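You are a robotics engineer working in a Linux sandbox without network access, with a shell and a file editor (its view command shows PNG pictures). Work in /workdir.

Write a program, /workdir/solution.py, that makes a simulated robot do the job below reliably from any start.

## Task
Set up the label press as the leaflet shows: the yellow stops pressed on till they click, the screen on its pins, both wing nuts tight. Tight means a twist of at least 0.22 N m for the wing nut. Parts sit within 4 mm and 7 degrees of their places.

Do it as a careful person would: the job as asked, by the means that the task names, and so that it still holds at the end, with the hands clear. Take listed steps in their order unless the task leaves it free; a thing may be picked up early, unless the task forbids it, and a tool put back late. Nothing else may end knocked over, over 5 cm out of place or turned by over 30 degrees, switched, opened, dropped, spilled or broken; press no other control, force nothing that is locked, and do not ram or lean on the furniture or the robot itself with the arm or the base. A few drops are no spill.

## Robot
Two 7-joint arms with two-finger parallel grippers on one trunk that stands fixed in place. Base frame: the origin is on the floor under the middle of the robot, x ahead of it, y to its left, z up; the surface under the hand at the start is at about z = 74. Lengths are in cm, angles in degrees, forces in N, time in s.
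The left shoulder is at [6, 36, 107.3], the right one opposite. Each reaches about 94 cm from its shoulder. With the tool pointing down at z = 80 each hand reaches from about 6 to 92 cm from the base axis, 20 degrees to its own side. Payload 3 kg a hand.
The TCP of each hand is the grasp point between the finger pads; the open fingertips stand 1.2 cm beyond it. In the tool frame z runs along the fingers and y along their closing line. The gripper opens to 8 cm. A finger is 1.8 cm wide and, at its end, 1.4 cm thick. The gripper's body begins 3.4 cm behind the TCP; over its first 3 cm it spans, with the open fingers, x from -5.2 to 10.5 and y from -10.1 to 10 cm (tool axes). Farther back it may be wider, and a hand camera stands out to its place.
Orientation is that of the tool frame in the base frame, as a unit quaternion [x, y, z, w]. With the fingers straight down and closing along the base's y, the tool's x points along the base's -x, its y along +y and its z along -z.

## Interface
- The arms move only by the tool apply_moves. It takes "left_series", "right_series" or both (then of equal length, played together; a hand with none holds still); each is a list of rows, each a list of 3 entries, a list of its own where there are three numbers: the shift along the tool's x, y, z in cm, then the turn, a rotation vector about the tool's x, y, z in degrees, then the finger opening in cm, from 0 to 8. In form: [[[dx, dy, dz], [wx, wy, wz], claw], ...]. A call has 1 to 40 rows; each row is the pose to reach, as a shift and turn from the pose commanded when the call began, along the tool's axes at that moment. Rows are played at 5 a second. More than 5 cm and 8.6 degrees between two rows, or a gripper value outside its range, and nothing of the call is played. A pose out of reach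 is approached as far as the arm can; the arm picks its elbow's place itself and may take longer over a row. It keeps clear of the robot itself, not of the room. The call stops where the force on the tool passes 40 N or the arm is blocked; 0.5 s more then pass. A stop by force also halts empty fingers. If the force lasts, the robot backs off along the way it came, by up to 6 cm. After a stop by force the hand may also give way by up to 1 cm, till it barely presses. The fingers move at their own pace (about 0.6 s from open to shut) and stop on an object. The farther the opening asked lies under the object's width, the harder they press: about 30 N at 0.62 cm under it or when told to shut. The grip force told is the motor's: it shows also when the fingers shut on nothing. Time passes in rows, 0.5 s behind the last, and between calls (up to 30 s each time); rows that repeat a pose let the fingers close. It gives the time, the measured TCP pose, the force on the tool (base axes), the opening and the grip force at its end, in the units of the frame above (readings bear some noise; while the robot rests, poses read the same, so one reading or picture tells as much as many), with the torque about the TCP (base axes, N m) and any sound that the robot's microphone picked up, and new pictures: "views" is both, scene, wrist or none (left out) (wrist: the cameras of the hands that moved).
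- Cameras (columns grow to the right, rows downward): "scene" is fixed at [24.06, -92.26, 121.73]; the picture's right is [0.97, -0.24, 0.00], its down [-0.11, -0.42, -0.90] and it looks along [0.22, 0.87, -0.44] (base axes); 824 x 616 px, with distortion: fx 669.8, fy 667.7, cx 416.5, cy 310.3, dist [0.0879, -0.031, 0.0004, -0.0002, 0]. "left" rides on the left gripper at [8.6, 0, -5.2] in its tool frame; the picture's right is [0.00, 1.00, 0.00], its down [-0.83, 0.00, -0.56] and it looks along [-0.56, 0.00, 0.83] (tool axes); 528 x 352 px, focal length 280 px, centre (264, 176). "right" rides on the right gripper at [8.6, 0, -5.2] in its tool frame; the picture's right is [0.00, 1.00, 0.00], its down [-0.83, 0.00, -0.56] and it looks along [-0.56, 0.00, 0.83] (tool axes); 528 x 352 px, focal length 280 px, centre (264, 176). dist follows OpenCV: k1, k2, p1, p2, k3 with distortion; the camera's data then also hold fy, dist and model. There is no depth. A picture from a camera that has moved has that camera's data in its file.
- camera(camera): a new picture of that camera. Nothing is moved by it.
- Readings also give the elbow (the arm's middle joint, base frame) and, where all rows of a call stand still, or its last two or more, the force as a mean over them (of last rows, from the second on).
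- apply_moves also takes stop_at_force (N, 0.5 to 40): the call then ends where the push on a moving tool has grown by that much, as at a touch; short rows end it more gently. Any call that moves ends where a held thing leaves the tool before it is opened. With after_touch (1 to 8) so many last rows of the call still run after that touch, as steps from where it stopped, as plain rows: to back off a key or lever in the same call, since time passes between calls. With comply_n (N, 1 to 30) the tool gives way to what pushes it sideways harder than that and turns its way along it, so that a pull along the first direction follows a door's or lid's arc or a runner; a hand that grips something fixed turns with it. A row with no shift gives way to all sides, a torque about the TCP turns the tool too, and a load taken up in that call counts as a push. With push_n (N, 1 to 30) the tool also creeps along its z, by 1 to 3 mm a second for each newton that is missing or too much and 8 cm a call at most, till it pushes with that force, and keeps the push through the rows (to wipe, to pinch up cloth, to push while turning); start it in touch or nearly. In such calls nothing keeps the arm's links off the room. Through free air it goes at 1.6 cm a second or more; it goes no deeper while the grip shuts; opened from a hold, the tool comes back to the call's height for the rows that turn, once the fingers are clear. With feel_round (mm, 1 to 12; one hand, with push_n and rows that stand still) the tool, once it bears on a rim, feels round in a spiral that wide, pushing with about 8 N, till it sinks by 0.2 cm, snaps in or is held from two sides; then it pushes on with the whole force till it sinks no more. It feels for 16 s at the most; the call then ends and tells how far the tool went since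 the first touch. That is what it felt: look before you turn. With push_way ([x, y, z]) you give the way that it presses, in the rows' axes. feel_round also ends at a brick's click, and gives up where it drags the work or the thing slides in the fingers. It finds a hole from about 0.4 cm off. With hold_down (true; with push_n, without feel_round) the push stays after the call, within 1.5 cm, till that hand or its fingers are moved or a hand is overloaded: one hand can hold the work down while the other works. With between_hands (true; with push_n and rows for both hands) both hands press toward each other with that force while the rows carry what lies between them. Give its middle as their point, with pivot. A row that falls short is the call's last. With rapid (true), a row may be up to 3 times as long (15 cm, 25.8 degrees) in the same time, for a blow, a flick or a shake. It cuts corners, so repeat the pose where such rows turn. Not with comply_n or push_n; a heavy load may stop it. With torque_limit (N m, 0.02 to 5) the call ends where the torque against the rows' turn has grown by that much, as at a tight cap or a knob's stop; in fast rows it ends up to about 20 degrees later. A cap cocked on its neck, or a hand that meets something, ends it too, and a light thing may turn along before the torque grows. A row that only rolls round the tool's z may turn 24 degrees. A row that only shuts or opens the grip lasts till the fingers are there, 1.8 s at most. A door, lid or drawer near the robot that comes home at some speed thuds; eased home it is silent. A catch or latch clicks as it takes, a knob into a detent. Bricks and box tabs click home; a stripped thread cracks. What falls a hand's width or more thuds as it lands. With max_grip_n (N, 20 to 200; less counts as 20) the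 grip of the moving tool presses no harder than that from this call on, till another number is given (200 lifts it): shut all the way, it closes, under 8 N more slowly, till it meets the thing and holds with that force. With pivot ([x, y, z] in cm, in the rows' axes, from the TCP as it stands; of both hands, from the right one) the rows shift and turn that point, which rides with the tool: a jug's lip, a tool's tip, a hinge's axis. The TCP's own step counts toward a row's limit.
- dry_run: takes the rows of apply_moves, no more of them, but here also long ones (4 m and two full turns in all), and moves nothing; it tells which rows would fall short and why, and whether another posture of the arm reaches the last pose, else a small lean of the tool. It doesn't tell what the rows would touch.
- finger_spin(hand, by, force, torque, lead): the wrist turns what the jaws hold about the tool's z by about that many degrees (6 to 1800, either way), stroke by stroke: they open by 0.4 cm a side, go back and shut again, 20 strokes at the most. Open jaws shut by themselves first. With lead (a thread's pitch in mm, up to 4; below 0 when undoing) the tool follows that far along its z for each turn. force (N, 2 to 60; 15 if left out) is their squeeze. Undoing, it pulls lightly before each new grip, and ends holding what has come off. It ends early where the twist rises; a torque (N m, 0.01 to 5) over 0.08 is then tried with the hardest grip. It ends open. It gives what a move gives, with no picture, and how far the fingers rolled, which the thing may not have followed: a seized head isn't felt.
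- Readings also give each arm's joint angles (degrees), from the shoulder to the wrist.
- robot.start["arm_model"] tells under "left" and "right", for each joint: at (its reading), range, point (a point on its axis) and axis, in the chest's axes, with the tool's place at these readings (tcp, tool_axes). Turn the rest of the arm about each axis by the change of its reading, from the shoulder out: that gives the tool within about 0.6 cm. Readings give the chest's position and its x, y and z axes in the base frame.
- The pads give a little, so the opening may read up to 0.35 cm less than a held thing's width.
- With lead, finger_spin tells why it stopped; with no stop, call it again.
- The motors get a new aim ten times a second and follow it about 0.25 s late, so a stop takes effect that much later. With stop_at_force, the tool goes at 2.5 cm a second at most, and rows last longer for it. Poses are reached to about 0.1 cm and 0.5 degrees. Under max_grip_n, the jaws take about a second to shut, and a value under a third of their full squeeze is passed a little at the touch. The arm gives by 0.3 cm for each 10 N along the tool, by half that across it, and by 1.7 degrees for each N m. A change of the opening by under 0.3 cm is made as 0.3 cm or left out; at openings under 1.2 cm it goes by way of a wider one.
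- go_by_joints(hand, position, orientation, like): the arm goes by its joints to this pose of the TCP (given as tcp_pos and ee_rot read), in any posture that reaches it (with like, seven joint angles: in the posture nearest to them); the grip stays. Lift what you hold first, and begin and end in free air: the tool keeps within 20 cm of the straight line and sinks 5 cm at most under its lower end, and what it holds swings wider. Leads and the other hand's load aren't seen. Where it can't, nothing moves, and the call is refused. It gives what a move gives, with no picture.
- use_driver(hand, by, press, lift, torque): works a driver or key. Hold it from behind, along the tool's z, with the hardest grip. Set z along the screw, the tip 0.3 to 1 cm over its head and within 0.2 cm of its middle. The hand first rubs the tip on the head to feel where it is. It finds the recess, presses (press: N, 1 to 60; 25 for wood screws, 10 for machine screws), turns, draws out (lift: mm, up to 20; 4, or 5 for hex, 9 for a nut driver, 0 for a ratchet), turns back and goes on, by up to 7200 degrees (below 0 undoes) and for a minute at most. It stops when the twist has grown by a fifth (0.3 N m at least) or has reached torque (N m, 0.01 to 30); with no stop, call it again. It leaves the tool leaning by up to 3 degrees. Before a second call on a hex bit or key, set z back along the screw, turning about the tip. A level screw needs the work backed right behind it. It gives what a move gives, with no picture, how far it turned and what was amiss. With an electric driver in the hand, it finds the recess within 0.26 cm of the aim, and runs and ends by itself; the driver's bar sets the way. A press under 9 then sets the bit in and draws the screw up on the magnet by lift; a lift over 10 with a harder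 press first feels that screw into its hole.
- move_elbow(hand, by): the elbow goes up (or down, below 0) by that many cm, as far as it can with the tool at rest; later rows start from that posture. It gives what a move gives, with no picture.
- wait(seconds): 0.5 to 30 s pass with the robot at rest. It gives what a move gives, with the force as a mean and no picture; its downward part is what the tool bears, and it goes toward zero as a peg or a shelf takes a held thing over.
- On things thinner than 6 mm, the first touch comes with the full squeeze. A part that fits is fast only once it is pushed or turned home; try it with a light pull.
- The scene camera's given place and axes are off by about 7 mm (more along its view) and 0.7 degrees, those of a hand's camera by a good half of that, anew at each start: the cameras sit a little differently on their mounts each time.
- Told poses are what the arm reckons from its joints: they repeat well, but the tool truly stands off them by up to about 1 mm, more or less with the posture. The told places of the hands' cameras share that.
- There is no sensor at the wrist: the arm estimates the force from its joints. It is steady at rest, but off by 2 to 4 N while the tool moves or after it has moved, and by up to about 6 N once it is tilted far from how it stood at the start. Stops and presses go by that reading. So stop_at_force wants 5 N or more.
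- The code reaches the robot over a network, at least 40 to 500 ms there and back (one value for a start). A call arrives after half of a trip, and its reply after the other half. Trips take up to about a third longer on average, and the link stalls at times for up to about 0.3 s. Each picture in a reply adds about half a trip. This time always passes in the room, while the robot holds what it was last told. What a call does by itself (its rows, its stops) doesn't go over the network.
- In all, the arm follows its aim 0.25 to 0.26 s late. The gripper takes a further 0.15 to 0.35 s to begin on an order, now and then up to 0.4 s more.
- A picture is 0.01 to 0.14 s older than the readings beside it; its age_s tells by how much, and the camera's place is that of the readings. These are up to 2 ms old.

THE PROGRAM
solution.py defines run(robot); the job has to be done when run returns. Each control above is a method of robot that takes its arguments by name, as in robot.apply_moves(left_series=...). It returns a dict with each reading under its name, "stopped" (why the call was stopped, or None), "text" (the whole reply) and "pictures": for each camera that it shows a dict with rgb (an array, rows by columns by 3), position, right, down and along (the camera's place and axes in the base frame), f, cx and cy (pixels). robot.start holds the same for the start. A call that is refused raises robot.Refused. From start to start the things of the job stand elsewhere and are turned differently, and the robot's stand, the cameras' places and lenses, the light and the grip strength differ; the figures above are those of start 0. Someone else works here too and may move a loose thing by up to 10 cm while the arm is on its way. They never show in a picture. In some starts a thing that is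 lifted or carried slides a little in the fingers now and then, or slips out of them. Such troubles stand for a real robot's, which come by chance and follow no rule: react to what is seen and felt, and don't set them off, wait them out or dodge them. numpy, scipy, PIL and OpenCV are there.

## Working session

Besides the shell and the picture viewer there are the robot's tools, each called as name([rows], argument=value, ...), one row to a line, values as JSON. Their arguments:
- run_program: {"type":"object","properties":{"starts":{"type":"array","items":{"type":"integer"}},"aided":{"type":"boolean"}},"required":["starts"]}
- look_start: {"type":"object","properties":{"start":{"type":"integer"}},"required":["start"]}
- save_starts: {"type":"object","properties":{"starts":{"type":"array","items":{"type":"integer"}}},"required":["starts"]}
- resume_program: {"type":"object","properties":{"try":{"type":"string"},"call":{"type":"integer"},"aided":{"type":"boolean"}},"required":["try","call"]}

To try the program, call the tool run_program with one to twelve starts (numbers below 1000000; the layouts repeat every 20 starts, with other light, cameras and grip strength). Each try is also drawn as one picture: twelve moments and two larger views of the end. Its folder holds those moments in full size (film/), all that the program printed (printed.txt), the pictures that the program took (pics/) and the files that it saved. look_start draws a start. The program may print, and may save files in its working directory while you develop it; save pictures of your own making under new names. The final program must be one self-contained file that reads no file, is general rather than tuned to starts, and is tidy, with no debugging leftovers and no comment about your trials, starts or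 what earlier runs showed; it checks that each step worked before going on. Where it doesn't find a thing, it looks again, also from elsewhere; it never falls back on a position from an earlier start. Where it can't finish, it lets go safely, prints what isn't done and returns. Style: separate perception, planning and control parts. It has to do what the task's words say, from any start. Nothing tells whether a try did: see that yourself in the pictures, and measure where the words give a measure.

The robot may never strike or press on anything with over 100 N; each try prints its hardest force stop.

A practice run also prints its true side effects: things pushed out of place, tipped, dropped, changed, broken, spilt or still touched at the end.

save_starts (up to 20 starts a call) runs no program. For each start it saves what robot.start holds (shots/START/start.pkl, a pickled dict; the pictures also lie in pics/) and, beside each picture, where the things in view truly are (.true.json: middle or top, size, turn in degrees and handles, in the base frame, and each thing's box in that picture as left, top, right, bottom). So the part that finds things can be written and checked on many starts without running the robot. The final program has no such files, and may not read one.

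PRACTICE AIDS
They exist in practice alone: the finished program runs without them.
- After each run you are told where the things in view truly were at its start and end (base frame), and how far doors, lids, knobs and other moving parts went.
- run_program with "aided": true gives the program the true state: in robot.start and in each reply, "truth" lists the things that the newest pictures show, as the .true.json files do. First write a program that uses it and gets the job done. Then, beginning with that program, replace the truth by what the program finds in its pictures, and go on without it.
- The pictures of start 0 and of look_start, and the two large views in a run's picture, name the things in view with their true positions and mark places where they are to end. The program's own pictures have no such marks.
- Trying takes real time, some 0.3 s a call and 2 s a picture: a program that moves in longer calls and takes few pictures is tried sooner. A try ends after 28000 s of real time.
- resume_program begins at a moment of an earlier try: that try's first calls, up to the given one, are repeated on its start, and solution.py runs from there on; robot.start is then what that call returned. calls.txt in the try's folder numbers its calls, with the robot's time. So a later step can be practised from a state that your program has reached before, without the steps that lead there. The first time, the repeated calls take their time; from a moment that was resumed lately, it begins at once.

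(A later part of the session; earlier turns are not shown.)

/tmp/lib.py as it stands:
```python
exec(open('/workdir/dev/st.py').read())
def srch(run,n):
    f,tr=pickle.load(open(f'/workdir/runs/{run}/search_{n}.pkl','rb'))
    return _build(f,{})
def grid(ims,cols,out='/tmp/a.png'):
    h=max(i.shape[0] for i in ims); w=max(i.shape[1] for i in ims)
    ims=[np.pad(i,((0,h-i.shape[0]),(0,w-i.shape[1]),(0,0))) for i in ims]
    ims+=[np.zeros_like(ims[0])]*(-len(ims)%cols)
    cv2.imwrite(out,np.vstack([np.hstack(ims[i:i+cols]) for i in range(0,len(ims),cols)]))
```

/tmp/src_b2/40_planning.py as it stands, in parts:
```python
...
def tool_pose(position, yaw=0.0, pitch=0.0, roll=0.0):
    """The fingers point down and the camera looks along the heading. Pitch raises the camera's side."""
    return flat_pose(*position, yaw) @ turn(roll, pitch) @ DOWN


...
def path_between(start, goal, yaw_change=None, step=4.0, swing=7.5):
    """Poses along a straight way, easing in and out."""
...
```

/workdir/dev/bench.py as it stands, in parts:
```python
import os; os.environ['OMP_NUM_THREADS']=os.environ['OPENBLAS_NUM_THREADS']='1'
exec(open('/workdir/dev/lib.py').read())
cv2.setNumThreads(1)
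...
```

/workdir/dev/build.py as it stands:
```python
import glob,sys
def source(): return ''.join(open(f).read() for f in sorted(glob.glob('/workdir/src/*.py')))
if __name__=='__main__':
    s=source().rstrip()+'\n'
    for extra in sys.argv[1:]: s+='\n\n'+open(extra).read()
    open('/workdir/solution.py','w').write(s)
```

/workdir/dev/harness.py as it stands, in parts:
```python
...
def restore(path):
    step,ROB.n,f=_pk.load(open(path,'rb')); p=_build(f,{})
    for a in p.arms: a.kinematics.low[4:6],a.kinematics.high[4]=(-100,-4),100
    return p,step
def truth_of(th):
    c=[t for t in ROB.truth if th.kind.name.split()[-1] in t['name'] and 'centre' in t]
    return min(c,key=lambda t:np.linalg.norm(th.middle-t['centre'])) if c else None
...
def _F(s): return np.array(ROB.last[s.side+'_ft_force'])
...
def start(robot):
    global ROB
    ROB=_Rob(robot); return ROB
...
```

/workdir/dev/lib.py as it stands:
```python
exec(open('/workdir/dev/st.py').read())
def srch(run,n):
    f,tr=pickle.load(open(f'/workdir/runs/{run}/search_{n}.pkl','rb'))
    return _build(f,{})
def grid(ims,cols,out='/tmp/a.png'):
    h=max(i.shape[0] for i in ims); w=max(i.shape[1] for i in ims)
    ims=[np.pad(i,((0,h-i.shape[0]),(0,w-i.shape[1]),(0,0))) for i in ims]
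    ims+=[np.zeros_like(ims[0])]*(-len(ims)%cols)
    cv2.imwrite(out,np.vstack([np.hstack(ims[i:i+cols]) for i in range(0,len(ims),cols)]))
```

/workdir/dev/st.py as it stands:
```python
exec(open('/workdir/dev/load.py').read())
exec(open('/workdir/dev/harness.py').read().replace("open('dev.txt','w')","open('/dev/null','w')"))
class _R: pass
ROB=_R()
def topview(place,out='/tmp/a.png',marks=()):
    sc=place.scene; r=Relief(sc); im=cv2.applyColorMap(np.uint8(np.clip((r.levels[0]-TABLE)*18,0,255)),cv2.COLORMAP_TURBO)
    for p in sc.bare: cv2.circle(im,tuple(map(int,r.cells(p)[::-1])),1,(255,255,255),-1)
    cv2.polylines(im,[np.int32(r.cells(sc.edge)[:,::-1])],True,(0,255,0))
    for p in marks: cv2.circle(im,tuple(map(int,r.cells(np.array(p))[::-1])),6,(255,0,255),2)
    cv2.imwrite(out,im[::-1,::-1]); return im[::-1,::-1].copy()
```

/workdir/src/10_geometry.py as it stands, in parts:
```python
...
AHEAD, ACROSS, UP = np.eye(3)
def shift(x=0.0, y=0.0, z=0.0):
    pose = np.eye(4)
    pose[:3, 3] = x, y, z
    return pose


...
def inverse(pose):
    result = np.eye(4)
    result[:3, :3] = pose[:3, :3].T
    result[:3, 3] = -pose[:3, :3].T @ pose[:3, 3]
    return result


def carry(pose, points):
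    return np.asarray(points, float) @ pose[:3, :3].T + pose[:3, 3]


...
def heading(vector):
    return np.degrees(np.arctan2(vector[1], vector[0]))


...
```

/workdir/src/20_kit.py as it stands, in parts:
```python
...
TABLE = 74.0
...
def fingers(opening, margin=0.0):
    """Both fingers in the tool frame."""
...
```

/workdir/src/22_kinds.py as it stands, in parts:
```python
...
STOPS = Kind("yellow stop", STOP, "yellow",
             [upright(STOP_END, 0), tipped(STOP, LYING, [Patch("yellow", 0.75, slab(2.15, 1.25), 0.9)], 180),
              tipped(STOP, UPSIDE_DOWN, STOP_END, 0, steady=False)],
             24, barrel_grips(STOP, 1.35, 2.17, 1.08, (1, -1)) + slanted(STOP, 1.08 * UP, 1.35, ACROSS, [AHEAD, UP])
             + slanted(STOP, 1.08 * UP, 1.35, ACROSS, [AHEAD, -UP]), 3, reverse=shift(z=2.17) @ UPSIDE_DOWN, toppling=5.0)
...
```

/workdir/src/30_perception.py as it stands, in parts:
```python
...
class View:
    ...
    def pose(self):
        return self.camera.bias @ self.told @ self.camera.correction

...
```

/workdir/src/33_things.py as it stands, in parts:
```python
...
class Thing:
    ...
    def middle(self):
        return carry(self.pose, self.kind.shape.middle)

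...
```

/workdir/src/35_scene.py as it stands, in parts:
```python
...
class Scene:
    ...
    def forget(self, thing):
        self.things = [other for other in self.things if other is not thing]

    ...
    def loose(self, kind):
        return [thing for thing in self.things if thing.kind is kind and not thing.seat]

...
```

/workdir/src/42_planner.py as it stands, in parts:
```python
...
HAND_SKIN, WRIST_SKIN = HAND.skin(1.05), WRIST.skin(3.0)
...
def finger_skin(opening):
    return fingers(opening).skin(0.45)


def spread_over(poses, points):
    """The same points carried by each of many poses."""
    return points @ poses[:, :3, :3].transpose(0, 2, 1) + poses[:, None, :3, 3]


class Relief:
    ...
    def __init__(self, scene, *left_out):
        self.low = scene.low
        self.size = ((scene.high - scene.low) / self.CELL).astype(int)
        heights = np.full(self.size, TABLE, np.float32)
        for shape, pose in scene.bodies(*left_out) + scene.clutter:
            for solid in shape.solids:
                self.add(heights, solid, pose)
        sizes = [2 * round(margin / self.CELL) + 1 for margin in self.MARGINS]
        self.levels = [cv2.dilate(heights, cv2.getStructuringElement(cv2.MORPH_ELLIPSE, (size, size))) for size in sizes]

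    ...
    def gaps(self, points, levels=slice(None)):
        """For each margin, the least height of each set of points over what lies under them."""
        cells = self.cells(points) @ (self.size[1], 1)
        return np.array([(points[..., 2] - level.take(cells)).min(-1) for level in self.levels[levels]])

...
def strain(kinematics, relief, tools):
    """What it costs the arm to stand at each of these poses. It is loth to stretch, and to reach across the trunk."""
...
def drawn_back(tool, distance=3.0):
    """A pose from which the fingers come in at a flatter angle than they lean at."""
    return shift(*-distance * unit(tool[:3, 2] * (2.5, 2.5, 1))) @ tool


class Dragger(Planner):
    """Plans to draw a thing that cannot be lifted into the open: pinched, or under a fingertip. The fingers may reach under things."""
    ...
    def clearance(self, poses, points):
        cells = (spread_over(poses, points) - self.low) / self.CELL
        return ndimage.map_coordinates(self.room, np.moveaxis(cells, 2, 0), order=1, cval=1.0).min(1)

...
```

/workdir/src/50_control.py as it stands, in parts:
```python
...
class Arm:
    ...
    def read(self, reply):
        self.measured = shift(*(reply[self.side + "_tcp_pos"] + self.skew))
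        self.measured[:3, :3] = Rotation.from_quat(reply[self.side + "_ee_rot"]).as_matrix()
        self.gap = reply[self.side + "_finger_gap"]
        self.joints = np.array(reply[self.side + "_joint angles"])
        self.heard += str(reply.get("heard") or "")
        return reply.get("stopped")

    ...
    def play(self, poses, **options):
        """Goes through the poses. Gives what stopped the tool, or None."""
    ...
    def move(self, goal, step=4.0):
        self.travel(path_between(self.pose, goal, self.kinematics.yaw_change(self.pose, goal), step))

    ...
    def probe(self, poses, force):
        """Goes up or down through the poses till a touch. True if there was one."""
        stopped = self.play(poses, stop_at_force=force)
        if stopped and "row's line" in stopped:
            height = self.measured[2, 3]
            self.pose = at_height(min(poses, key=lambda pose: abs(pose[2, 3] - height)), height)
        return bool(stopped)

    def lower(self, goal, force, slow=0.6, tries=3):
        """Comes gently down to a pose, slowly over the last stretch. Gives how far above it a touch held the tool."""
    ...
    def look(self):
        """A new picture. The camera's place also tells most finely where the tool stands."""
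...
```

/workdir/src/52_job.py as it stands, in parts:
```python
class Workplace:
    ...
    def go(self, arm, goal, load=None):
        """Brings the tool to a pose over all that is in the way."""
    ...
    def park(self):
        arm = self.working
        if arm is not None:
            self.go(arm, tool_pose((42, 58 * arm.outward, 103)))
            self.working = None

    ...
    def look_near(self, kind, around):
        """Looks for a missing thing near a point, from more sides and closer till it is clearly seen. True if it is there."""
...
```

```bash
cd /workdir && cat src/10_geometry.py | sed -n 1,185p; cat src/40_planning.py | sed -n 1,104p
```

```text
# ======================================================================================
# Geometry
# ======================================================================================

AHEAD, ACROSS, UP = np.eye(3)


def shift(x=0.0, y=0.0, z=0.0):
    pose = np.eye(4)
    pose[:3, 3] = x, y, z
    return pose


def turn(x=0.0, y=0.0, z=0.0):
    """The pose that turns by this rotation vector."""
    pose = np.eye(4)
    pose[:3, :3] = cv2.Rodrigues(np.radians([float(x), float(y), float(z)]))[0]
    return pose


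def flat_pose(x, y, z, yaw=0.0):
    return shift(x, y, z) @ turn(z=yaw)


def inverse(pose):
    result = np.eye(4)
    result[:3, :3] = pose[:3, :3].T
    result[:3, 3] = -pose[:3, :3].T @ pose[:3, 3]
    return result


def carry(pose, points):
    return np.asarray(points, float) @ pose[:3, :3].T + pose[:3, 3]


def rotation_vector(pose):
    return Rotation.from_matrix(pose[:3, :3]).as_rotvec(degrees=True)


def heading(vector):
    return np.degrees(np.arctan2(vector[1], vector[0]))


def wrap(angle, period=360.0):
    return (angle + period / 2) % period - period / 2


def unit(vector):
    return vector / np.linalg.norm(vector, axis=-1, keepdims=True)


def circle(radius, count):
    angles = np.linspace(0, 2 * np.pi, count, endpoint=False)
    return radius * np.c_[np.cos(angles), np.sin(angles)]


def spread(start, end, spacing):
    """Even steps from start to end, none longer than the spacing."""
    return np.linspace(start, end, max(1, int(np.ceil(np.linalg.norm(np.subtract(end, start)) / spacing))) + 1)


def line_samples(start, end, spacing):
    """Points along a line, clear of its ends, with their directions."""
    count = int(np.clip(np.linalg.norm(end - start) / spacing + 0.37, 3, 24))
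    steps = (np.arange(count)[:, None] + 0.75) / (count + 0.5)
    return np.c_[start + steps * (end - start), np.tile(unit(end - start), (count, 1))]


def ring_samples(x, y, z, radius, spacing):
    """Points round a level circle, with their directions."""
    way = circle(1.0, int(np.clip(2 * np.pi * radius / spacing + 0.37, 12, 48)))
    level = np.zeros(len(way))
    return np.c_[way * radius + (x, y), level + z, -way[:, 1], way[:, 0], level]


class Prism:
    """A convex, anticlockwise polygon drawn out along the z axis of its own frame."""

    def __init__(self, polygon, low, high, frame=np.eye(4)):
        self.polygon, self.low, self.high, self.frame = np.array(polygon, float), low, high, frame
        sides = unit(np.roll(self.polygon, -1, axis=0) - self.polygon)
        outward = np.c_[sides[:, 1], -sides[:, 0]]
        normals = np.vstack([np.c_[outward, np.zeros(len(sides))], UP, -UP])
        offsets = np.r_[(outward * self.polygon).sum(1), high, -low]
        self.normals = normals @ frame[:3, :3].T
        self.offsets = offsets + self.normals @ frame[:3, 3]
        self.corners = carry(frame, [(x, y, z) for z in (low, high) for x, y in self.polygon])

    def distance(self, points):
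        """Signed distance, never more than the true one."""
        return (points @ self.normals.T - self.offsets).max(-1)

    def hides(self, points, eye):
        """Which points lie behind or inside the prism for this eye."""
        depth = points @ self.normals.T - self.offsets + 0.015
        rate = (eye - points) @ self.normals.T
        crossing = -depth / np.where(np.abs(rate) < 1e-9, 1e-9, rate)
        enters = np.where(rate < 0, crossing, 0).max(1)
        leaves = np.where(rate >= 0, crossing, 1).min(1)
        return np.maximum(enters, 0) < leaves

    def outline(self, eye, spacing):
        count = len(self.polygon)
        bottom, top = self.corners[:count], self.corners[count:]
        pairs = [*zip(bottom, np.roll(bottom, -1, axis=0)), *zip(top, np.roll(top, -1, axis=0))]
        if count == 4:
            pairs += zip(bottom, top)
        return np.vstack([line_samples(a, b, spacing) for a, b in pairs])

    def skin(self, spacing):
        """Points all over the surface."""
        ring = np.vstack([spread(a, b, spacing)[:-1] for a, b in zip(self.polygon, np.roll(self.polygon, -1, axis=0))])
        grid = np.array(list(itertools.product(*map(spread, ring.min(0), ring.max(0), [spacing] * 2))))
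        sides = carry(self.frame, [(x, y, z) for z in spread(self.low, self.high, spacing) for x, y in ring])
        ends = carry(self.frame, [(x, y, z) for z in (self.low, self.high) for x, y in grid])
        return np.vstack([sides, ends[self.distance(ends) < 1e-6]])


class Cylinder(Prism):
    """Upright, with its lower and upper rims bevelled."""

    def __init__(self, x, y, radius, low, high, bevels=(0.0, 0.0)):
        super().__init__(circle(radius, 16) + (x, y), low, high)
        self.centre, self.radius = np.array([x, y]), radius
        self.wall = low + bevels[0], high - bevels[1]
        self.rings = [(z, radius) for z in self.wall]
        sides, offsets = self.normals[:16], self.offsets[:16]
        for bevel, end, way in zip(bevels, (low, high), (-1, 1)):
            if bevel:
                self.rings.append((end, radius - bevel))
                self.normals = np.vstack([self.normals, (sides + way * UP) / np.sqrt(2)])
                self.offsets = np.r_[self.offsets, (offsets + way * end - bevel) / np.sqrt(2)]

    def outline(self, eye, spacing):
        parts = [ring_samples(*self.centre, z, radius, spacing) for z, radius in self.rings]
        away = eye[:2] - self.centre
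        aside = np.arccos(min(1.0, self.radius / (np.linalg.norm(away) + 1e-9)))
        for angle in np.arctan2(away[1], away[0]) + np.array([aside, -aside]):
            foot = self.centre + self.radius * np.array([np.cos(angle), np.sin(angle)])
            parts.append(line_samples(np.r_[foot, self.wall[0]], np.r_[foot, self.wall[1]], spacing))
        return np.vstack(parts)


def rectangle(xs, ys):
    (x0, x1), (y0, y1) = sorted(xs), sorted(ys)
    return np.array([(x0, y0), (x1, y0), (x1, y1), (x0, y1)], float)


def box(xs, ys, zs):
    return Prism(rectangle(xs, ys), *zs)


class Shape:
    """Solids, the rims (x, y, z, radius) of their holes, and the hollows that other things can stand in."""

    def __init__(self, solids, rims=(), spacing=0.3, hollows=()):
        self.solids, self.rims, self.spacing, self.hollows = list(solids), list(rims), spacing, hollows
        self.corners = np.vstack([solid.corners for solid in self.solids])
        self.middle = (self.corners.min(0) + self.corners.max(0)) / 2
        self.radius = np.linalg.norm(self.corners - self.middle, axis=1).max()

    def outline(self, eye):
        """Points on the edges, each with its direction."""
        return np.vstack([solid.outline(eye, self.spacing) for solid in self.solids]
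                         + [ring_samples(*rim, self.spacing / 2) for rim in self.rims])

    def hides(self, points, eye):
        rays = points - eye
        nearest = np.clip(rays @ (self.middle - eye) / (rays ** 2).sum(1), 0, 1)[:, None] * rays + eye
        hidden = np.linalg.norm(nearest - self.middle, axis=1) < self.radius
        if hidden.any():
            hidden[hidden] = np.any([solid.hides(points[hidden], eye) for solid in self.solids], axis=0)
        return hidden

    def distance(self, points):
        solid = np.min([solid.distance(points) for solid in self.solids], axis=0)
        return np.max([solid] + [-hollow.distance(points) for hollow in self.hollows], axis=0)

    def skin(self, spacing):
        return np.vstack([solid.skin(spacing) for solid in self.solids])

    def bottom(self, pose):
        return carry(pose, self.corners)[:, 2].min()


# ======================================================================================
# Planning
# ======================================================================================

def tool_yaw(pose):
    return heading([pose[..., 1, 1] - pose[..., 0, 0], -pose[..., 1, 0] - pose[..., 0, 1]])


def split_turn(pose):
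    """A tool's orientation as a heading and, after it, a lean (a level rotation vector)."""
    yaw = tool_yaw(pose)
    return yaw, rotation_vector(turn(z=-yaw) @ pose @ inverse(DOWN))


def tool_pose(position, yaw=0.0, pitch=0.0, roll=0.0):
    """The fingers point down and the camera looks along the heading. Pitch raises the camera's side."""
    return flat_pose(*position, yaw) @ turn(roll, pitch) @ DOWN


def viewing_pose(target, distance, yaw=0.0, pitch=0.0):
    """The tool's pose that has the target in the middle of its camera's picture."""
    return tool_pose(target, yaw, pitch) @ turn(*rotation_vector(MOUNT)) @ shift(z=-distance) @ inverse(MOUNT)


def path_between(start, goal, yaw_change=None, step=4.0, swing=7.5):
    """Poses along a straight way, easing in and out."""
    (yaw, lean), (goal_yaw, goal_lean) = split_turn(start), split_turn(goal)
    yaw_change = wrap(goal_yaw - yaw) if yaw_change is None else yaw_change
    way = goal[:3, 3] - start[:3, 3]
    rows = max(np.linalg.norm(way) / step, np.hypot(yaw_change, 1.3 * np.linalg.norm(goal_lean - lean)) / swing)
    count = int(np.ceil(rows + 1e-6))
    speeds = np.ones(count) if count < 3 else np.r_[0.35, 0.7, np.ones(count - 2), 0.7, 0.35]
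    return [tool_pose(start[:3, 3] + share * way, yaw + share * yaw_change) @ DOWN @ turn(*(lean + share * (goal_lean - lean))) @ DOWN
            for share in np.cumsum(speeds) / speeds.sum()]


class Kinematics:
    """An arm's joints, with the wrist's ranges narrowed so that it never flips over. It works on many postures at once."""

    def __init__(self, model, chest):
        self.rest = np.array(model["at"], float)
        self.low, self.high = np.array(model["range"], float).T
        self.points = carry(chest, model["point"])
        self.axes = unit(np.array(model["axis"], float) @ chest[:3, :3].T)
        tool = shift(*model["tcp"])
        tool[:3, :3] = Rotation.from_matrix(np.array(model["tool_axes"], float).T).as_matrix()
        self.tool = chest @ tool
        self.shoulder, self.middle, self.clockwise = self.points[0], (self.low + self.high) / 2, -np.sign(self.axes[6, 2])
        self.low[4:6], self.high[4] = (-100, -4), 100
        self.cross = np.cross(np.eye(3), self.axes[:, None])

    def links(self, joints):
        """How far each link has moved from its rest, as poses."""
        angles = np.radians(joints - self.rest)[..., None, None]
        turns = np.eye(3) + np.sin(angles) * self.cross + (1 - np.cos(angles)) * self.cross @ self.cross
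        links = np.tile(np.eye(4), (len(joints), 7, 1, 1))
        links[..., :3, :3] = turns
        links[..., :3, 3] = self.points - (turns @ self.points[..., None])[..., 0]
        for joint in range(1, 7):
            links[:, joint] = links[:, joint - 1] @ links[:, joint]
        return links

    def bearing(self, pose):
        return heading((pose[..., :3, 3] - self.shoulder).T)

    def within(self, point, nearest, farthest):
        """The point, brought within these level distances of the shoulder."""
        away = point[:2] - self.shoulder[:2]
        return np.r_[self.shoulder[:2] + unit(away) * np.clip(np.linalg.norm(away), nearest, farthest), point[2]]

    def winding(self, pose):
        """How far clockwise the last joint stands from its middle, for this pose's heading with the tool pointing down."""
        change = tool_yaw(pose) - tool_yaw(self.tool) - self.bearing(pose) + self.bearing(self.tool)
        return wrap((self.rest[6] - self.middle[6]) * self.clockwise - change)

    def yaw_change(self, start, goal):
        """The turn between two poses that keeps the last joint clear of its ends."""
        return self.winding(start) - self.winding(goal) + self.bearing(goal) - self.bearing(start)

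    def postures(self, poses):
        """Elbow-up joint angles for these poses, and the room (degrees) that each leaves to the joints' ends."""
        poses = np.array(poses)
        joints = np.tile([0, 15, 0, 120, 0, 45, 0.0], (len(poses), 1))
        joints[:, 0] = self.bearing(poses) * np.sign(self.axes[0, 2])
        joints[:, 6] = self.middle[6] + self.winding(poses) * self.clockwise
        ease = np.array([1, 1, 0.3, 1, 1, 1, 1])
        for _ in range(24):
            links = self.links(joints)
            tools = links[:, 6] @ self.tool
            axes = (links[..., :3, :3] @ self.axes[..., None])[..., 0]
            points = (links[..., :3, :3] @ self.points[..., None])[..., 0] + links[..., :3, 3]
            twist = Rotation.from_matrix(poses[:, :3, :3] @ tools[:, :3, :3].transpose(0, 2, 1)).as_rotvec()
            error = np.c_[(poses[:, :3, 3] - tools[:, :3, 3]) / 30, twist]
            jacobian = np.concatenate([np.cross(axes, tools[:, None, :3, 3] - points) / 30, axes], axis=2)
            eased = jacobian * ease[:, None]
            gram = jacobian.transpose(0, 2, 1) @ eased + 0.002 * np.eye(6)
            step = np.degrees(eased @ np.linalg.solve(gram, error[..., None]))[..., 0]
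            joints += step / np.maximum(1, np.abs(step).max(1, keepdims=True) / 15)
            joints[:, 3] = np.maximum(joints[:, 3], 28)
        room = np.minimum(joints - self.low, self.high - joints).min(1)
        room = np.minimum(room, 2 * (joints[:, 3] - 28))
        return joints, np.where(np.linalg.norm(error, axis=1) < 0.015, room, -1.0)
```

```bash
cd /workdir && cat > /tmp/v2.py <<'E'
exec(open('/workdir/dev/lib.py').read())
place,_=restore('/workdir/runs/033_start40/state_190.pkl'); sc=place.scene
th=[t for t in sc.loose(STOPS) if t.middle[0]>50][0]; print(carry(inverse(sc.press),th.middle),heading(th.pose[:,2]))
D=Dragger(sc,place.arms,th)
ax=th.pose[:3,2]*np.sign(th.pose[0,2]); side=np.cross(UP,ax)
Rs=np.array([tool_pose((0,0,0),y,p,r) for y in range(0,360,10) for p in range(-40,41,8) for r in range(-48,49,8)])
lab=[(y,p,r) for y in range(0,360,10) for p in range(-40,41,8) for r in range(-48,49,8)]
for along in (0,.45,.85):
  for off,h in ((0,1.35),(.35,1.3),(.7,1.0),(1.0,.4)):
    tgt=th.middle+along*ax+off*side; tgt[2]=TABLE+h; best=[]
    for op in (0.,8.):
        C=fingers(op).corners; W=spread_over(Rs,C); low=W[np.arange(len(Rs)),W[...,2].argmin(1)]
        T=Rs.copy(); T[:,:3,3]=tgt-low
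        f=D.clearance(T,finger_skin(op)); i=np.where(f>0)[0]
        if not len(i): continue
        hnd=D.clearance(T[i],HAND_SKIN); w=D.relief.gaps(spread_over(T[i],WRIST_SKIN))[1]
        g=np.minimum(f[i],hnd-.15); g[w<.5]=-9
        for k in np.argsort(-g)[:2]:
            best.append((round(g[k],2),op,lab[i[k]],round(f[i[k]],2),round(hnd[k],2),[round(strain(a.kinematics,D.relief,T[i[k]][None])[0],0) for a in place.arms]))
    print(along,off,str(sorted(best,reverse=True)[:2]).replace('np.float64','').replace('np.float32',''))
E
time python3 /tmp/v2.py
```

```text
[16.55 -1.45  0.68] 15.94499948254132
0 0 [((0.37), 8.0, (180, 0, -48), (0.37), (0.66), [(0.0), (inf)]), ((0.37), 8.0, (0, 0, 48), (0.37), (0.66), [(0.0), (1.0)])]
0 0.35 [((0.34), 8.0, (180, 0, -48), (0.34), (0.58), [(0.0), (inf)]), ((0.34), 8.0, (0, 0, 48), (0.34), (0.58), [(0.0), (1.0)])]
0 0.7 [((0.23), 8.0, (180, 0, -48), (0.39), (0.38), [(0.0), (inf)]), ((0.23), 8.0, (0, 0, 48), (0.39), (0.38), [(0.0), (1.0)])]
0 1.0 [((-0.03), 8.0, (10, 0, 40), (0.03), (0.12), [(0.0), (0.0)]), ((-0.07), 8.0, (0, 0, 40), (0.24), (0.08), [(0.0), (0.0)])]
0.45 0 [((0.3), 8.0, (180, 0, -48), (0.3), (0.7), [(0.0), (inf)]), ((0.3), 8.0, (0, 0, 48), (0.3), (0.83), [(0.0), (0.0)])]
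0.45 0.35 [((0.27), 8.0, (180, 0, -48), (0.27), (0.6), [(0.0), (inf)]), ((0.27), 8.0, (0, 0, 48), (0.27), (0.6), [(0.0), (1.0)])]
0.45 0.7 [((0.19), 8.0, (20, 8, 48), (0.23), (0.34), [(inf), (0.0)]), ((0.19), 8.0, (10, 8, 48), (0.27), (0.34), [(0.0), (0.0)])]
0.45 1.0 [((-0.09), 8.0, (10, 24, 40), (0.04), (0.06), [(inf), (inf)]), ((-0.21), 8.0, (0, 24, 40), (0.05), (-0.06), [(inf), (0.0)])]
0.85 0 [((0.3), 8.0, (0, 0, 48), (0.3), (0.76), [(0.0), (0.0)]), ((0.27), 8.0, (10, 0, 48), (0.27), (0.88), [(0.0), (0.0)])]
0.85 0.35 [((0.21), 8.0, (180, 0, -48), (0.21), (0.41), [(0.0), (inf)]), ((0.21), 8.0, (0, 0, 48), (0.21), (0.61), [(0.0), (0.0)])]
0.85 0.7 [((0.23), 8.0, (10, 8, 48), (0.24), (0.38), [(0.0), (0.0)]), ((0.19), 8.0, (0, 0, 48), (0.25), (0.34), [(0.0), (0.0)])]
0.85 1.0 [((-0.04), 8.0, (200, 0, -40), (0.03), (0.11), [(0.0), (inf)]), ((-0.05), 8.0, (190, 0, -40), (0.04), (0.1), [(0.0), (inf)])]
real	0m9.995s
user	0m11.245s
sys	0m1.127s
```

```bash
cd /workdir && cat dev/x_run.py dev/x_drag.py; cat > dev/x_roll.py <<'E'

def run(robot):
    start(robot)
    place,step=restore('/workdir/runs/033_start40/state_190.pkl'); sc=place.scene
    arm=place.arms[1]
    th=[t for t in sc.loose(STOPS) if t.middle[0]>50][0]
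    for speed in (0.4,1.5,3.0):
        ax=th.pose[:3,2]*np.sign(th.pose[0,2]); side=np.cross(UP,ax)
        R=tool_pose((0,0,0),5,0,47); edge=carry(R,[(0,5.4,1.2),(0,-5.4,1.2)]); edge=edge[edge[:,2].argmin()]
        tgt=th.middle+.7*ax+.55*side; tgt[2]=TABLE+1.5
        T=shift(*(tgt-edge))@R
        arm.opening=8.0
        place.go(arm,shift(z=6)@drawn_back(T))
        r=arm.lower(drawn_back(T),8,slow=0)
        t1=arm.probe(path_between(arm.pose,T,step=.3),8)
        t2=arm.probe(path_between(arm.pose,shift(z=-.4)@T,step=.1),8)
        print('in',r,t1,t2,(arm.measured-T)[:3,3],_F(arm))
        arm.play(path_between(arm.pose,shift(*-3.2*side)@arm.pose,step=speed))
        print('out',_F(arm))
        arm.move(shift(z=3)@drawn_back(arm.pose,1.0))
        before=th.middle; sc.forget(th)
        ok=place.look_near(STOPS,before-2*side)
        th=[t for t in sc.loose(STOPS) if t.middle[0]>50][0]
        print(speed,before,'->',th.middle,heading(th.pose[:,2]),(truth_of(th) or {}).get('centre'),ROB.n)
        if carry(inverse(sc.press),th.middle)[1]<-7: break
    place.park()
E
python3 dev/build.py dev/harness.py dev/x_roll.py
```

```text
_run=run
_install=Fitter.install
def _inst(s,seat):
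    checkpoint(s.place,[x is seat for x in SEATS].index(True))
    try: _install(s,seat)
    except Setback as e: log('FAILED',e); raise
Fitter.install=_inst
def run(robot):
    robot=start(robot)
    if _os.path.exists('/workdir/dev/resume.txt'):
        place,first=restore(open('/workdir/dev/resume.txt').read().strip())
        f=Fitter(place)
        for seat in SEATS[first:]: f.install(seat)
        place.park(); print('done')
    else: _run(robot)
    log('END',f'cpu {_time.process_time():.0f}')
def _play(f):
    def g(s,poses,**k):
        r=f(s,poses,**k)
        if k and _DR[0]: log('play',k,len(poses),'goal',poses[-1][:3,3],'at',s.measured[:3,3],'F',_F(s),r and r[:60])
        return r
    return g
Arm.play=_play(Arm.play); _DR=[1]
def run(robot):
    robot=start(robot)
    place,_=restore(open('/workdir/dev/resume.txt').read().strip())
    f=Fitter(place); sc=place.scene
    sc.things=[t for t in sc.things if t.kind is not STOPS or t.middle[0]>50]; STOPS.count=1
    try: f.install(SEATS[0])
    except Setback as e: log('FAILED',e)
```

resume_program(try="033_start40", call=190, aided=true)

```text
start 40: the program ran to its end; ended at 618 s after 33 calls; force stops 0; side effects: none; picture: runs/034_start40/film.png
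truly, at the start (base frame, cm): white platen middle [53.4, 44.8, 75.0], turned 48.0 degrees; rubber screen rest middle [28.2, -19.6, 75.1], turned 96.0 degrees; rubber screen rest middle [30.8, -24.5, 75.1], turned -11.0 degrees; printing screen middle [49.6, 24.0, 75.0], turned -89.0 degrees; clamp bar middle [60.7, -26.2, 75.5], turned -91.0 degrees; thick washer middle [59.0, -37.4, 75.3], turned -91.0 degrees; counterweight middle [35.6, 23.4, 74.6], turned -146.0 degrees; thick washer middle [58.9, -42.8, 75.3], turned -91.0 degrees; counterweight middle [27.4, 22.7, 74.6], turned -141.0 degrees; squeegee middle [43.8, -30.6, 77.0], turned 18.0 degrees; ink pot middle [59.9, 12.1, 76.8], turned -179.0 degrees; yellow lay stop middle [58.6, -4.4, 74.7], turned -72.0 degrees; yellow lay stop middle [29.7, -13.3, 74.7], turned -126.0 degrees; yellow lay stop middle [29.8, -6.6, 74.7], turned 64.0 degrees; wing nut middle [29.1, 4.0, 74.7], turned -63.0 degrees; wing nut middle [31.8, -45.5, 74.7], turned -65.0 degrees
truly, at the end (base frame, cm): white platen middle [53.4, 44.8, 75.0], turned 48.0 degrees; rubber screen rest middle [28.2, -19.6, 75.1], turned 96.0 degrees; rubber screen rest middle [30.8, -24.5, 75.1], turned -11.0 degrees; printing screen middle [49.6, 24.0, 75.0], turned -89.0 degrees; clamp bar middle [60.7, -26.2, 75.5], turned -91.0 degrees; thick washer middle [59.0, -37.4, 75.3], turned -91.0 degrees; counterweight middle [35.6, 23.4, 74.6], turned -146.0 degrees; thick washer middle [58.9, -42.8, 75.3], turned -91.0 degrees; counterweight middle [27.4, 22.7, 74.6], turned -141.0 degrees; squeegee middle [43.8, -30.6, 77.0], turned 18.0 degrees; ink pot middle [59.9, 12.1, 76.8], turned -179.0 degrees; yellow lay stop middle [39.0,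 0.7, 76.6], turned 24.0 degrees; yellow lay stop middle [45.0, 0.7, 76.6], turned 85.0 degrees; wing nut middle [29.1, 4.0, 74.7], turned -63.0 degrees; wing nut middle [31.8, -45.5, 74.7], turned -65.0 degrees; slotted block middle [42.5, -41.5, 75.5], turned -90.0 degrees
truly, parts that move: hinged press rail turns from 0 (shut) to 35 (open) degrees: -0 at the start, -0 to -0 on the way, -0 at the end
in 0.0005751611409721136 True True [ 0.16 -1.73  0.52] [-1.2 -2.8  1.2]
out [ 1.3 -1.2  0.1]
0.4 [58.45 -4.49 74.68] -> [58.52 -4.43 74.68] -163.24883057982788 [58.6, -4.4, 74.7] 200
in 0.06206170715967119 True True [ 0.18 -1.84  0.59] [ 2.5 -4.6 -3.5]
out [-0.7 -0.5 -0.1]
1.5 [58.52 -4.43 74.68] -> [58.55 -4.37 74.68] 13.68508187403553 [58.6, -4.4, 74.7] 212
in 0.03224004857213458 True True [ 0.11 -1.82  0.54] [-0.1 -2.3 -2.7]
out [ 0.9 -1.9 -0.9]
3.0 [58.55 -4.37 74.68] -> [58.43 -4.4  74.68] -160.94932751742257 [58.6, -4.4, 74.7] 222
```

```bash
cd /workdir && cat runs/034_start40/dev.txt | cut -c1-220 | head -20; sed -n 190,202p runs/034_start40/calls.txt | cut -c1-260
```

```text
[200] look_near yellow stop [59.   -6.41 74.68] True [array([58.52, -4.43, 74.68])]
[206] cramped UNWIND right [59.9 -6.5 84.2] yaw 5 pitch -0 [-25.  44.  49. 119.  36.  26. -25.] [ 10.  32.  11. 115.  68.  43. -41.]
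[212] look_near yellow stop [59.1  -6.35 74.68] True [array([58.55, -4.37, 74.68])]
[222] look_near yellow stop [59.02 -6.31 74.68] True [array([58.43, -4.4 , 74.68])]
190 531.5 s apply_moves
191 537.0 s apply_moves
192 541.0 s apply_moves
193 543.3 s apply_moves
194 544.9 s apply_moves
195 547.9 s apply_moves
196 548.7 s apply_moves
197 552.0 s apply_moves
198 552.2 s camera
199 557.7 s apply_moves
200 557.8 s camera
201 564.3 s apply_moves
202 568.4 s apply_moves
```

View /workdir/runs/034_start40/film.png

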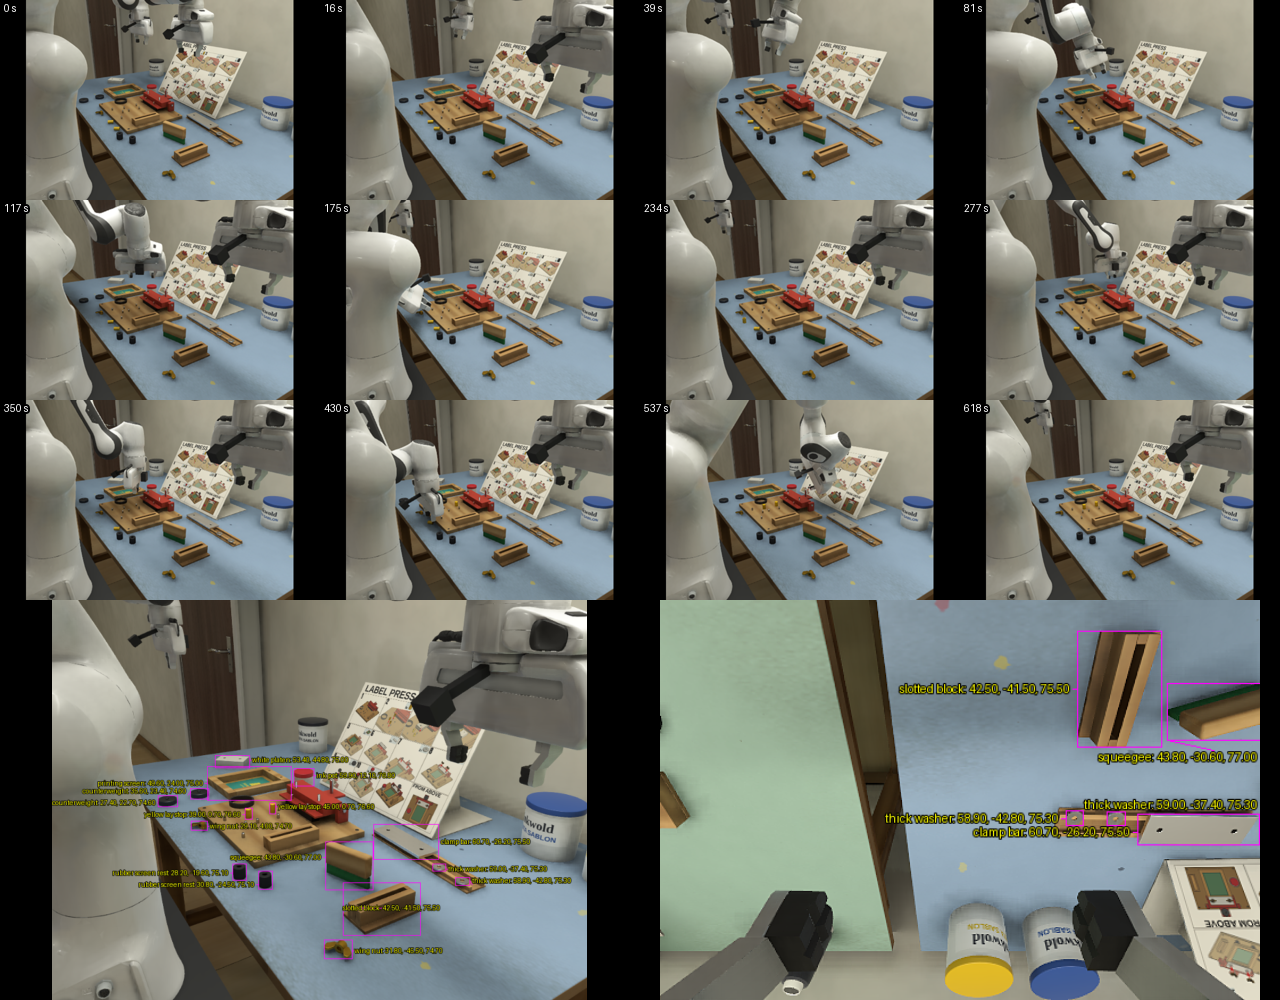

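```bash
cd /workdir && cat > dev/x_roll.py <<'E'

def run(robot):
    start(robot)
    place,step=restore('/workdir/runs/033_start40/state_190.pkl'); sc=place.scene
    arm=place.arms[1]
    th=[t for t in sc.loose(STOPS) if t.middle[0]>50][0]
    ax=th.pose[:3,2]*np.sign(th.pose[0,2]); side=np.cross(UP,ax)
    R=tool_pose((0,0,0),5,0,47); edge=carry(R,[(0,5.4,1.2),(0,-5.4,1.2)]); edge=edge[edge[:,2].argmin()]
    tgt=th.middle+.7*ax+.55*side; tgt[2]=TABLE+1.5
    T=shift(*(tgt-edge))@R
    arm.opening=8.0
    place.go(arm,shift(z=6)@drawn_back(T))
    r=arm.lower(drawn_back(T),8,slow=0)
    print(_F(arm),arm.joints)
    for p in path_between(arm.pose,T,step=.3)[1::2]:
        s=arm.play([p]); print((arm.measured-p)[:3,3],(p-T)[:3,3],_F(arm),ROB.last['right_ft_torque'],s)
        if np.linalg.norm(_F(arm))>13: break
    ROB.camera(camera='scene'); arm.look()
    print(arm.measured.round(3).tolist())
E
python3 dev/build.py dev/harness.py dev/x_roll.py
```

```text
(no output)
```

resume_program(try="033_start40", call=190)

```text
start 40: the program ran to its end; ended at 547 s after 10 calls; force stops 0; side effects: none; picture: runs/035_start40/film.png
truly, at the start (base frame, cm): white platen middle [53.4, 44.8, 75.0], turned 48.0 degrees; rubber screen rest middle [28.2, -19.6, 75.1], turned 96.0 degrees; rubber screen rest middle [30.8, -24.5, 75.1], turned -11.0 degrees; printing screen middle [49.6, 24.0, 75.0], turned -89.0 degrees; clamp bar middle [60.7, -26.2, 75.5], turned -91.0 degrees; thick washer middle [59.0, -37.4, 75.3], turned -91.0 degrees; counterweight middle [35.6, 23.4, 74.6], turned -146.0 degrees; thick washer middle [58.9, -42.8, 75.3], turned -91.0 degrees; counterweight middle [27.4, 22.7, 74.6], turned -141.0 degrees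; squeegee middle [43.8, -30.6, 77.0], turned 18.0 degrees; ink pot middle [59.9, 12.1, 76.8], turned -179.0 degrees; yellow lay stop middle [58.6, -4.4, 74.7], turned -72.0 degrees; yellow lay stop middle [29.7, -13.3, 74.7], turned -126.0 degrees; yellow lay stop middle [29.8, -6.6, 74.7], turned 64.0 degrees; wing nut middle [29.1, 4.0, 74.7], turned -63.0 degrees; wing nut middle [31.8, -45.5, 74.7], turned -65.0 degrees
truly, at the end (base frame, cm): white platen middle [53.4, 44.8, 75.0], turned 48.0 degrees; rubber screen rest middle [28.2, -19.6, 75.1], turned 96.0 degrees; rubber screen rest middle [30.8, -24.5, 75.1], turned -11.0 degrees; printing screen middle [49.6, 24.0, 75.0], turned -89.0 degrees; clamp bar middle [60.7, -26.2, 75.5], turned -91.0 degrees; thick washer middle [59.0, -37.4, 75.3], turned -91.0 degrees; counterweight middle [35.6, 23.4, 74.6], turned -146.0 degrees; thick washer middle [58.9, -42.8, 75.3], turned -91.0 degrees; counterweight middle [27.4, 22.7, 74.6], turned -141.0 degrees; squeegee middle [43.8, -30.6, 77.0], turned 18.0 degrees; ink pot middle [59.9, 12.1, 76.8], turned -179.0 degrees; yellow lay stop middle [39.0, 0.7, 76.6], turned 24.0 degrees; yellow lay stop middle [45.0, 0.7, 76.6], turned 85.0 degrees; wing nut middle [29.1, 4.0, 74.7], turned -63.0 degrees; wing nut middle [31.8, -45.5, 74.7], turned -65.0 degrees; hinged press rail middle [53.6, -3.0, 78.5], turned to -0.0 degrees (shut 0.0, open 35.0)
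truly, parts that move: hinged press rail turns from 0 (shut) to 35 (open) degrees: -0 at the start, -0 to -0 on the way, -0 at the end
[ 0.2 -1.6  0.8] [-14.7  44.2  41.7 116.2  47.6  25.4 -32.9]
[-0.02 -0.06  0.02] [ 0.22 -2.54  0.95] [ 0.3 -2.4  0.2] [0.02, -0.07, 0.07] None
[ 0.07 -0.11  0.06] [ 0.18 -2.03  0.76] [ 0.4 -2.3  1.1] [-0.06, -0.05, 0.3] None
[ 0.02 -0.27  0.04] [ 0.13 -1.53  0.57] [ 0.3 -3.8  0.8] [0.11, -0.02, 0.02] None
[ 0.07 -0.44 -0.08] [ 0.09 -1.02  0.38] [ 0.  -8.9 -3.3] [0.01, -0.25, -0.08] None
[-0.   -0.08 -0.05] [ 0.05 -0.52  0.19] [-2.  -5.6 -4.4] [0.05, -0.15, 0.0] None
[ 0.04 -0.02  0.06] [ 0.01 -0.09  0.03] [-0.2 -4.4  0.3] [0.12, -0.18, -0.02] None
[[-0.996, -0.062, -0.062, 58.75], [-0.088, 0.678, 0.73, -1.056], [-0.003, 0.732, -0.681, 80.358], [0.0, 0.0, 0.0, 1.0]]
```

```bash
cd /workdir && cat > dev/x_roll.py <<'E'

def run(robot):
    start(robot)
    place,step=restore('/workdir/runs/033_start40/state_190.pkl'); sc=place.scene
    arm=place.arms[1]
    th=[t for t in sc.loose(STOPS) if t.middle[0]>50][0]
    for speed in (0.4,1.5,3.0):
        ax=th.pose[:3,2]*np.sign(th.pose[0,2]); side=np.cross(UP,ax)
        R=tool_pose((0,0,0),5,0,47); edge=carry(R,[(0,5.4,1.2),(0,-5.4,1.2)]); edge=edge[edge[:,2].argmin()]
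        tgt=th.middle+.7*ax+.55*side; tgt[2]=TABLE+1.5
        T=shift(*(tgt-edge))@R; B=shift(*-3.5*side)@T
        arm.opening=8.0
        place.go(arm,shift(z=6)@B)
        r=arm.lower(B,8,slow=0)
        t1=arm.probe(path_between(arm.pose,T,step=.3),8)
        t2=arm.probe(path_between(arm.pose,shift(z=-.4)@T,step=.1),8)
        print('in',round(r,2),t1,t2,(arm.measured-T)[:3,3],_F(arm))
        arm.play(path_between(arm.pose,shift(*-3.2*side)@arm.pose,step=speed))
        print('out',_F(arm))
        arm.move(shift(z=3)@arm.pose)
        before=th.middle; sc.forget(th)
        ok=place.look_near(STOPS,before-2*side)
        th=[t for t in sc.loose(STOPS) if t.middle[0]>50][0]
        print(speed,before,'->',th.middle,heading(th.pose[:,2]),(truth_of(th) or {}).get('centre'),ROB.n)
        if carry(inverse(sc.press),th.middle)[1]<-7: break
    place.park()
E
python3 dev/build.py dev/harness.py dev/x_roll.py
```

```text
(no output)
```

resume_program(try="033_start40", call=190, aided=true)

```text
start 40: the program ran to its end; ended at 622 s after 33 calls; force stops 0; side effects: none; picture: runs/036_start40/film.png
truly, at the start (base frame, cm): white platen middle [53.4, 44.8, 75.0], turned 48.0 degrees; rubber screen rest middle [28.2, -19.6, 75.1], turned 96.0 degrees; rubber screen rest middle [30.8, -24.5, 75.1], turned -11.0 degrees; printing screen middle [49.6, 24.0, 75.0], turned -89.0 degrees; clamp bar middle [60.7, -26.2, 75.5], turned -91.0 degrees; thick washer middle [59.0, -37.4, 75.3], turned -91.0 degrees; counterweight middle [35.6, 23.4, 74.6], turned -146.0 degrees; thick washer middle [58.9, -42.8, 75.3], turned -91.0 degrees; counterweight middle [27.4, 22.7, 74.6], turned -141.0 degrees; squeegee middle [43.8, -30.6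, 77.0], turned 18.0 degrees; ink pot middle [59.9, 12.1, 76.8], turned -179.0 degrees; yellow lay stop middle [58.6, -4.4, 74.7], turned -72.0 degrees; yellow lay stop middle [29.7, -13.3, 74.7], turned -126.0 degrees; yellow lay stop middle [29.8, -6.6, 74.7], turned 64.0 degrees; wing nut middle [29.1, 4.0, 74.7], turned -63.0 degrees; wing nut middle [31.8, -45.5, 74.7], turned -65.0 degrees
truly, at the end (base frame, cm): white platen middle [53.4, 44.8, 75.0], turned 48.0 degrees; rubber screen rest middle [28.2, -19.6, 75.1], turned 96.0 degrees; rubber screen rest middle [30.8, -24.5, 75.1], turned -11.0 degrees; printing screen middle [49.6, 24.0, 75.0], turned -89.0 degrees; clamp bar middle [60.7, -26.2, 75.5], turned -91.0 degrees; thick washer middle [59.0, -37.4, 75.3], turned -91.0 degrees; counterweight middle [35.6, 23.4, 74.6], turned -146.0 degrees; thick washer middle [58.9, -42.8, 75.3], turned -91.0 degrees; counterweight middle [27.4, 22.7, 74.6], turned -141.0 degrees; squeegee middle [43.8, -30.6, 77.0], turned 18.0 degrees; ink pot middle [59.9, 12.1, 76.8], turned -179.0 degrees; yellow lay stop middle [39.0, 0.7, 76.6], turned 24.0 degrees; yellow lay stop middle [45.0, 0.7, 76.6], turned 85.0 degrees; wing nut middle [29.1, 4.0, 74.7], turned -63.0 degrees; wing nut middle [31.8, -45.5, 74.7], turned -65.0 degrees; slotted block middle [42.5, -41.5, 75.5], turned -90.0 degrees
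truly, parts that move: hinged press rail turns from 0 (shut) to 35 (open) degrees: -0 at the start, -0 to -0 on the way, -0 at the end
in 0.01 False False [ 0.01 -0.08 -0.27] [-0.6 -2.7  2.5]
out [-0.1 -0.6 -1.1]
0.4 [58.45 -4.49 74.68] -> [58.7  -5.2  74.68] -162.21885253371852 [58.8, -5.2, 74.7] 200
in 0.11 False False [-0.05  0.11 -0.24] [-1.4 -0.8  1.6]
out [-0.4 -2.6 -1.1]
1.5 [58.7  -5.2  74.68] -> [58.97 -5.97 74.68] 18.864525833583844 [59.1, -6.0, 74.7] 212
in -0.0 False False [-0.01  0.07 -0.35] [ 0.8 -1.9  0.7]
out [ 0.3 -1.7 -0.9]
3.0 [58.97 -5.97 74.68] -> [59.38 -7.25 74.68] -163.13907891447013 [59.5, -7.2, 74.7] 222
```

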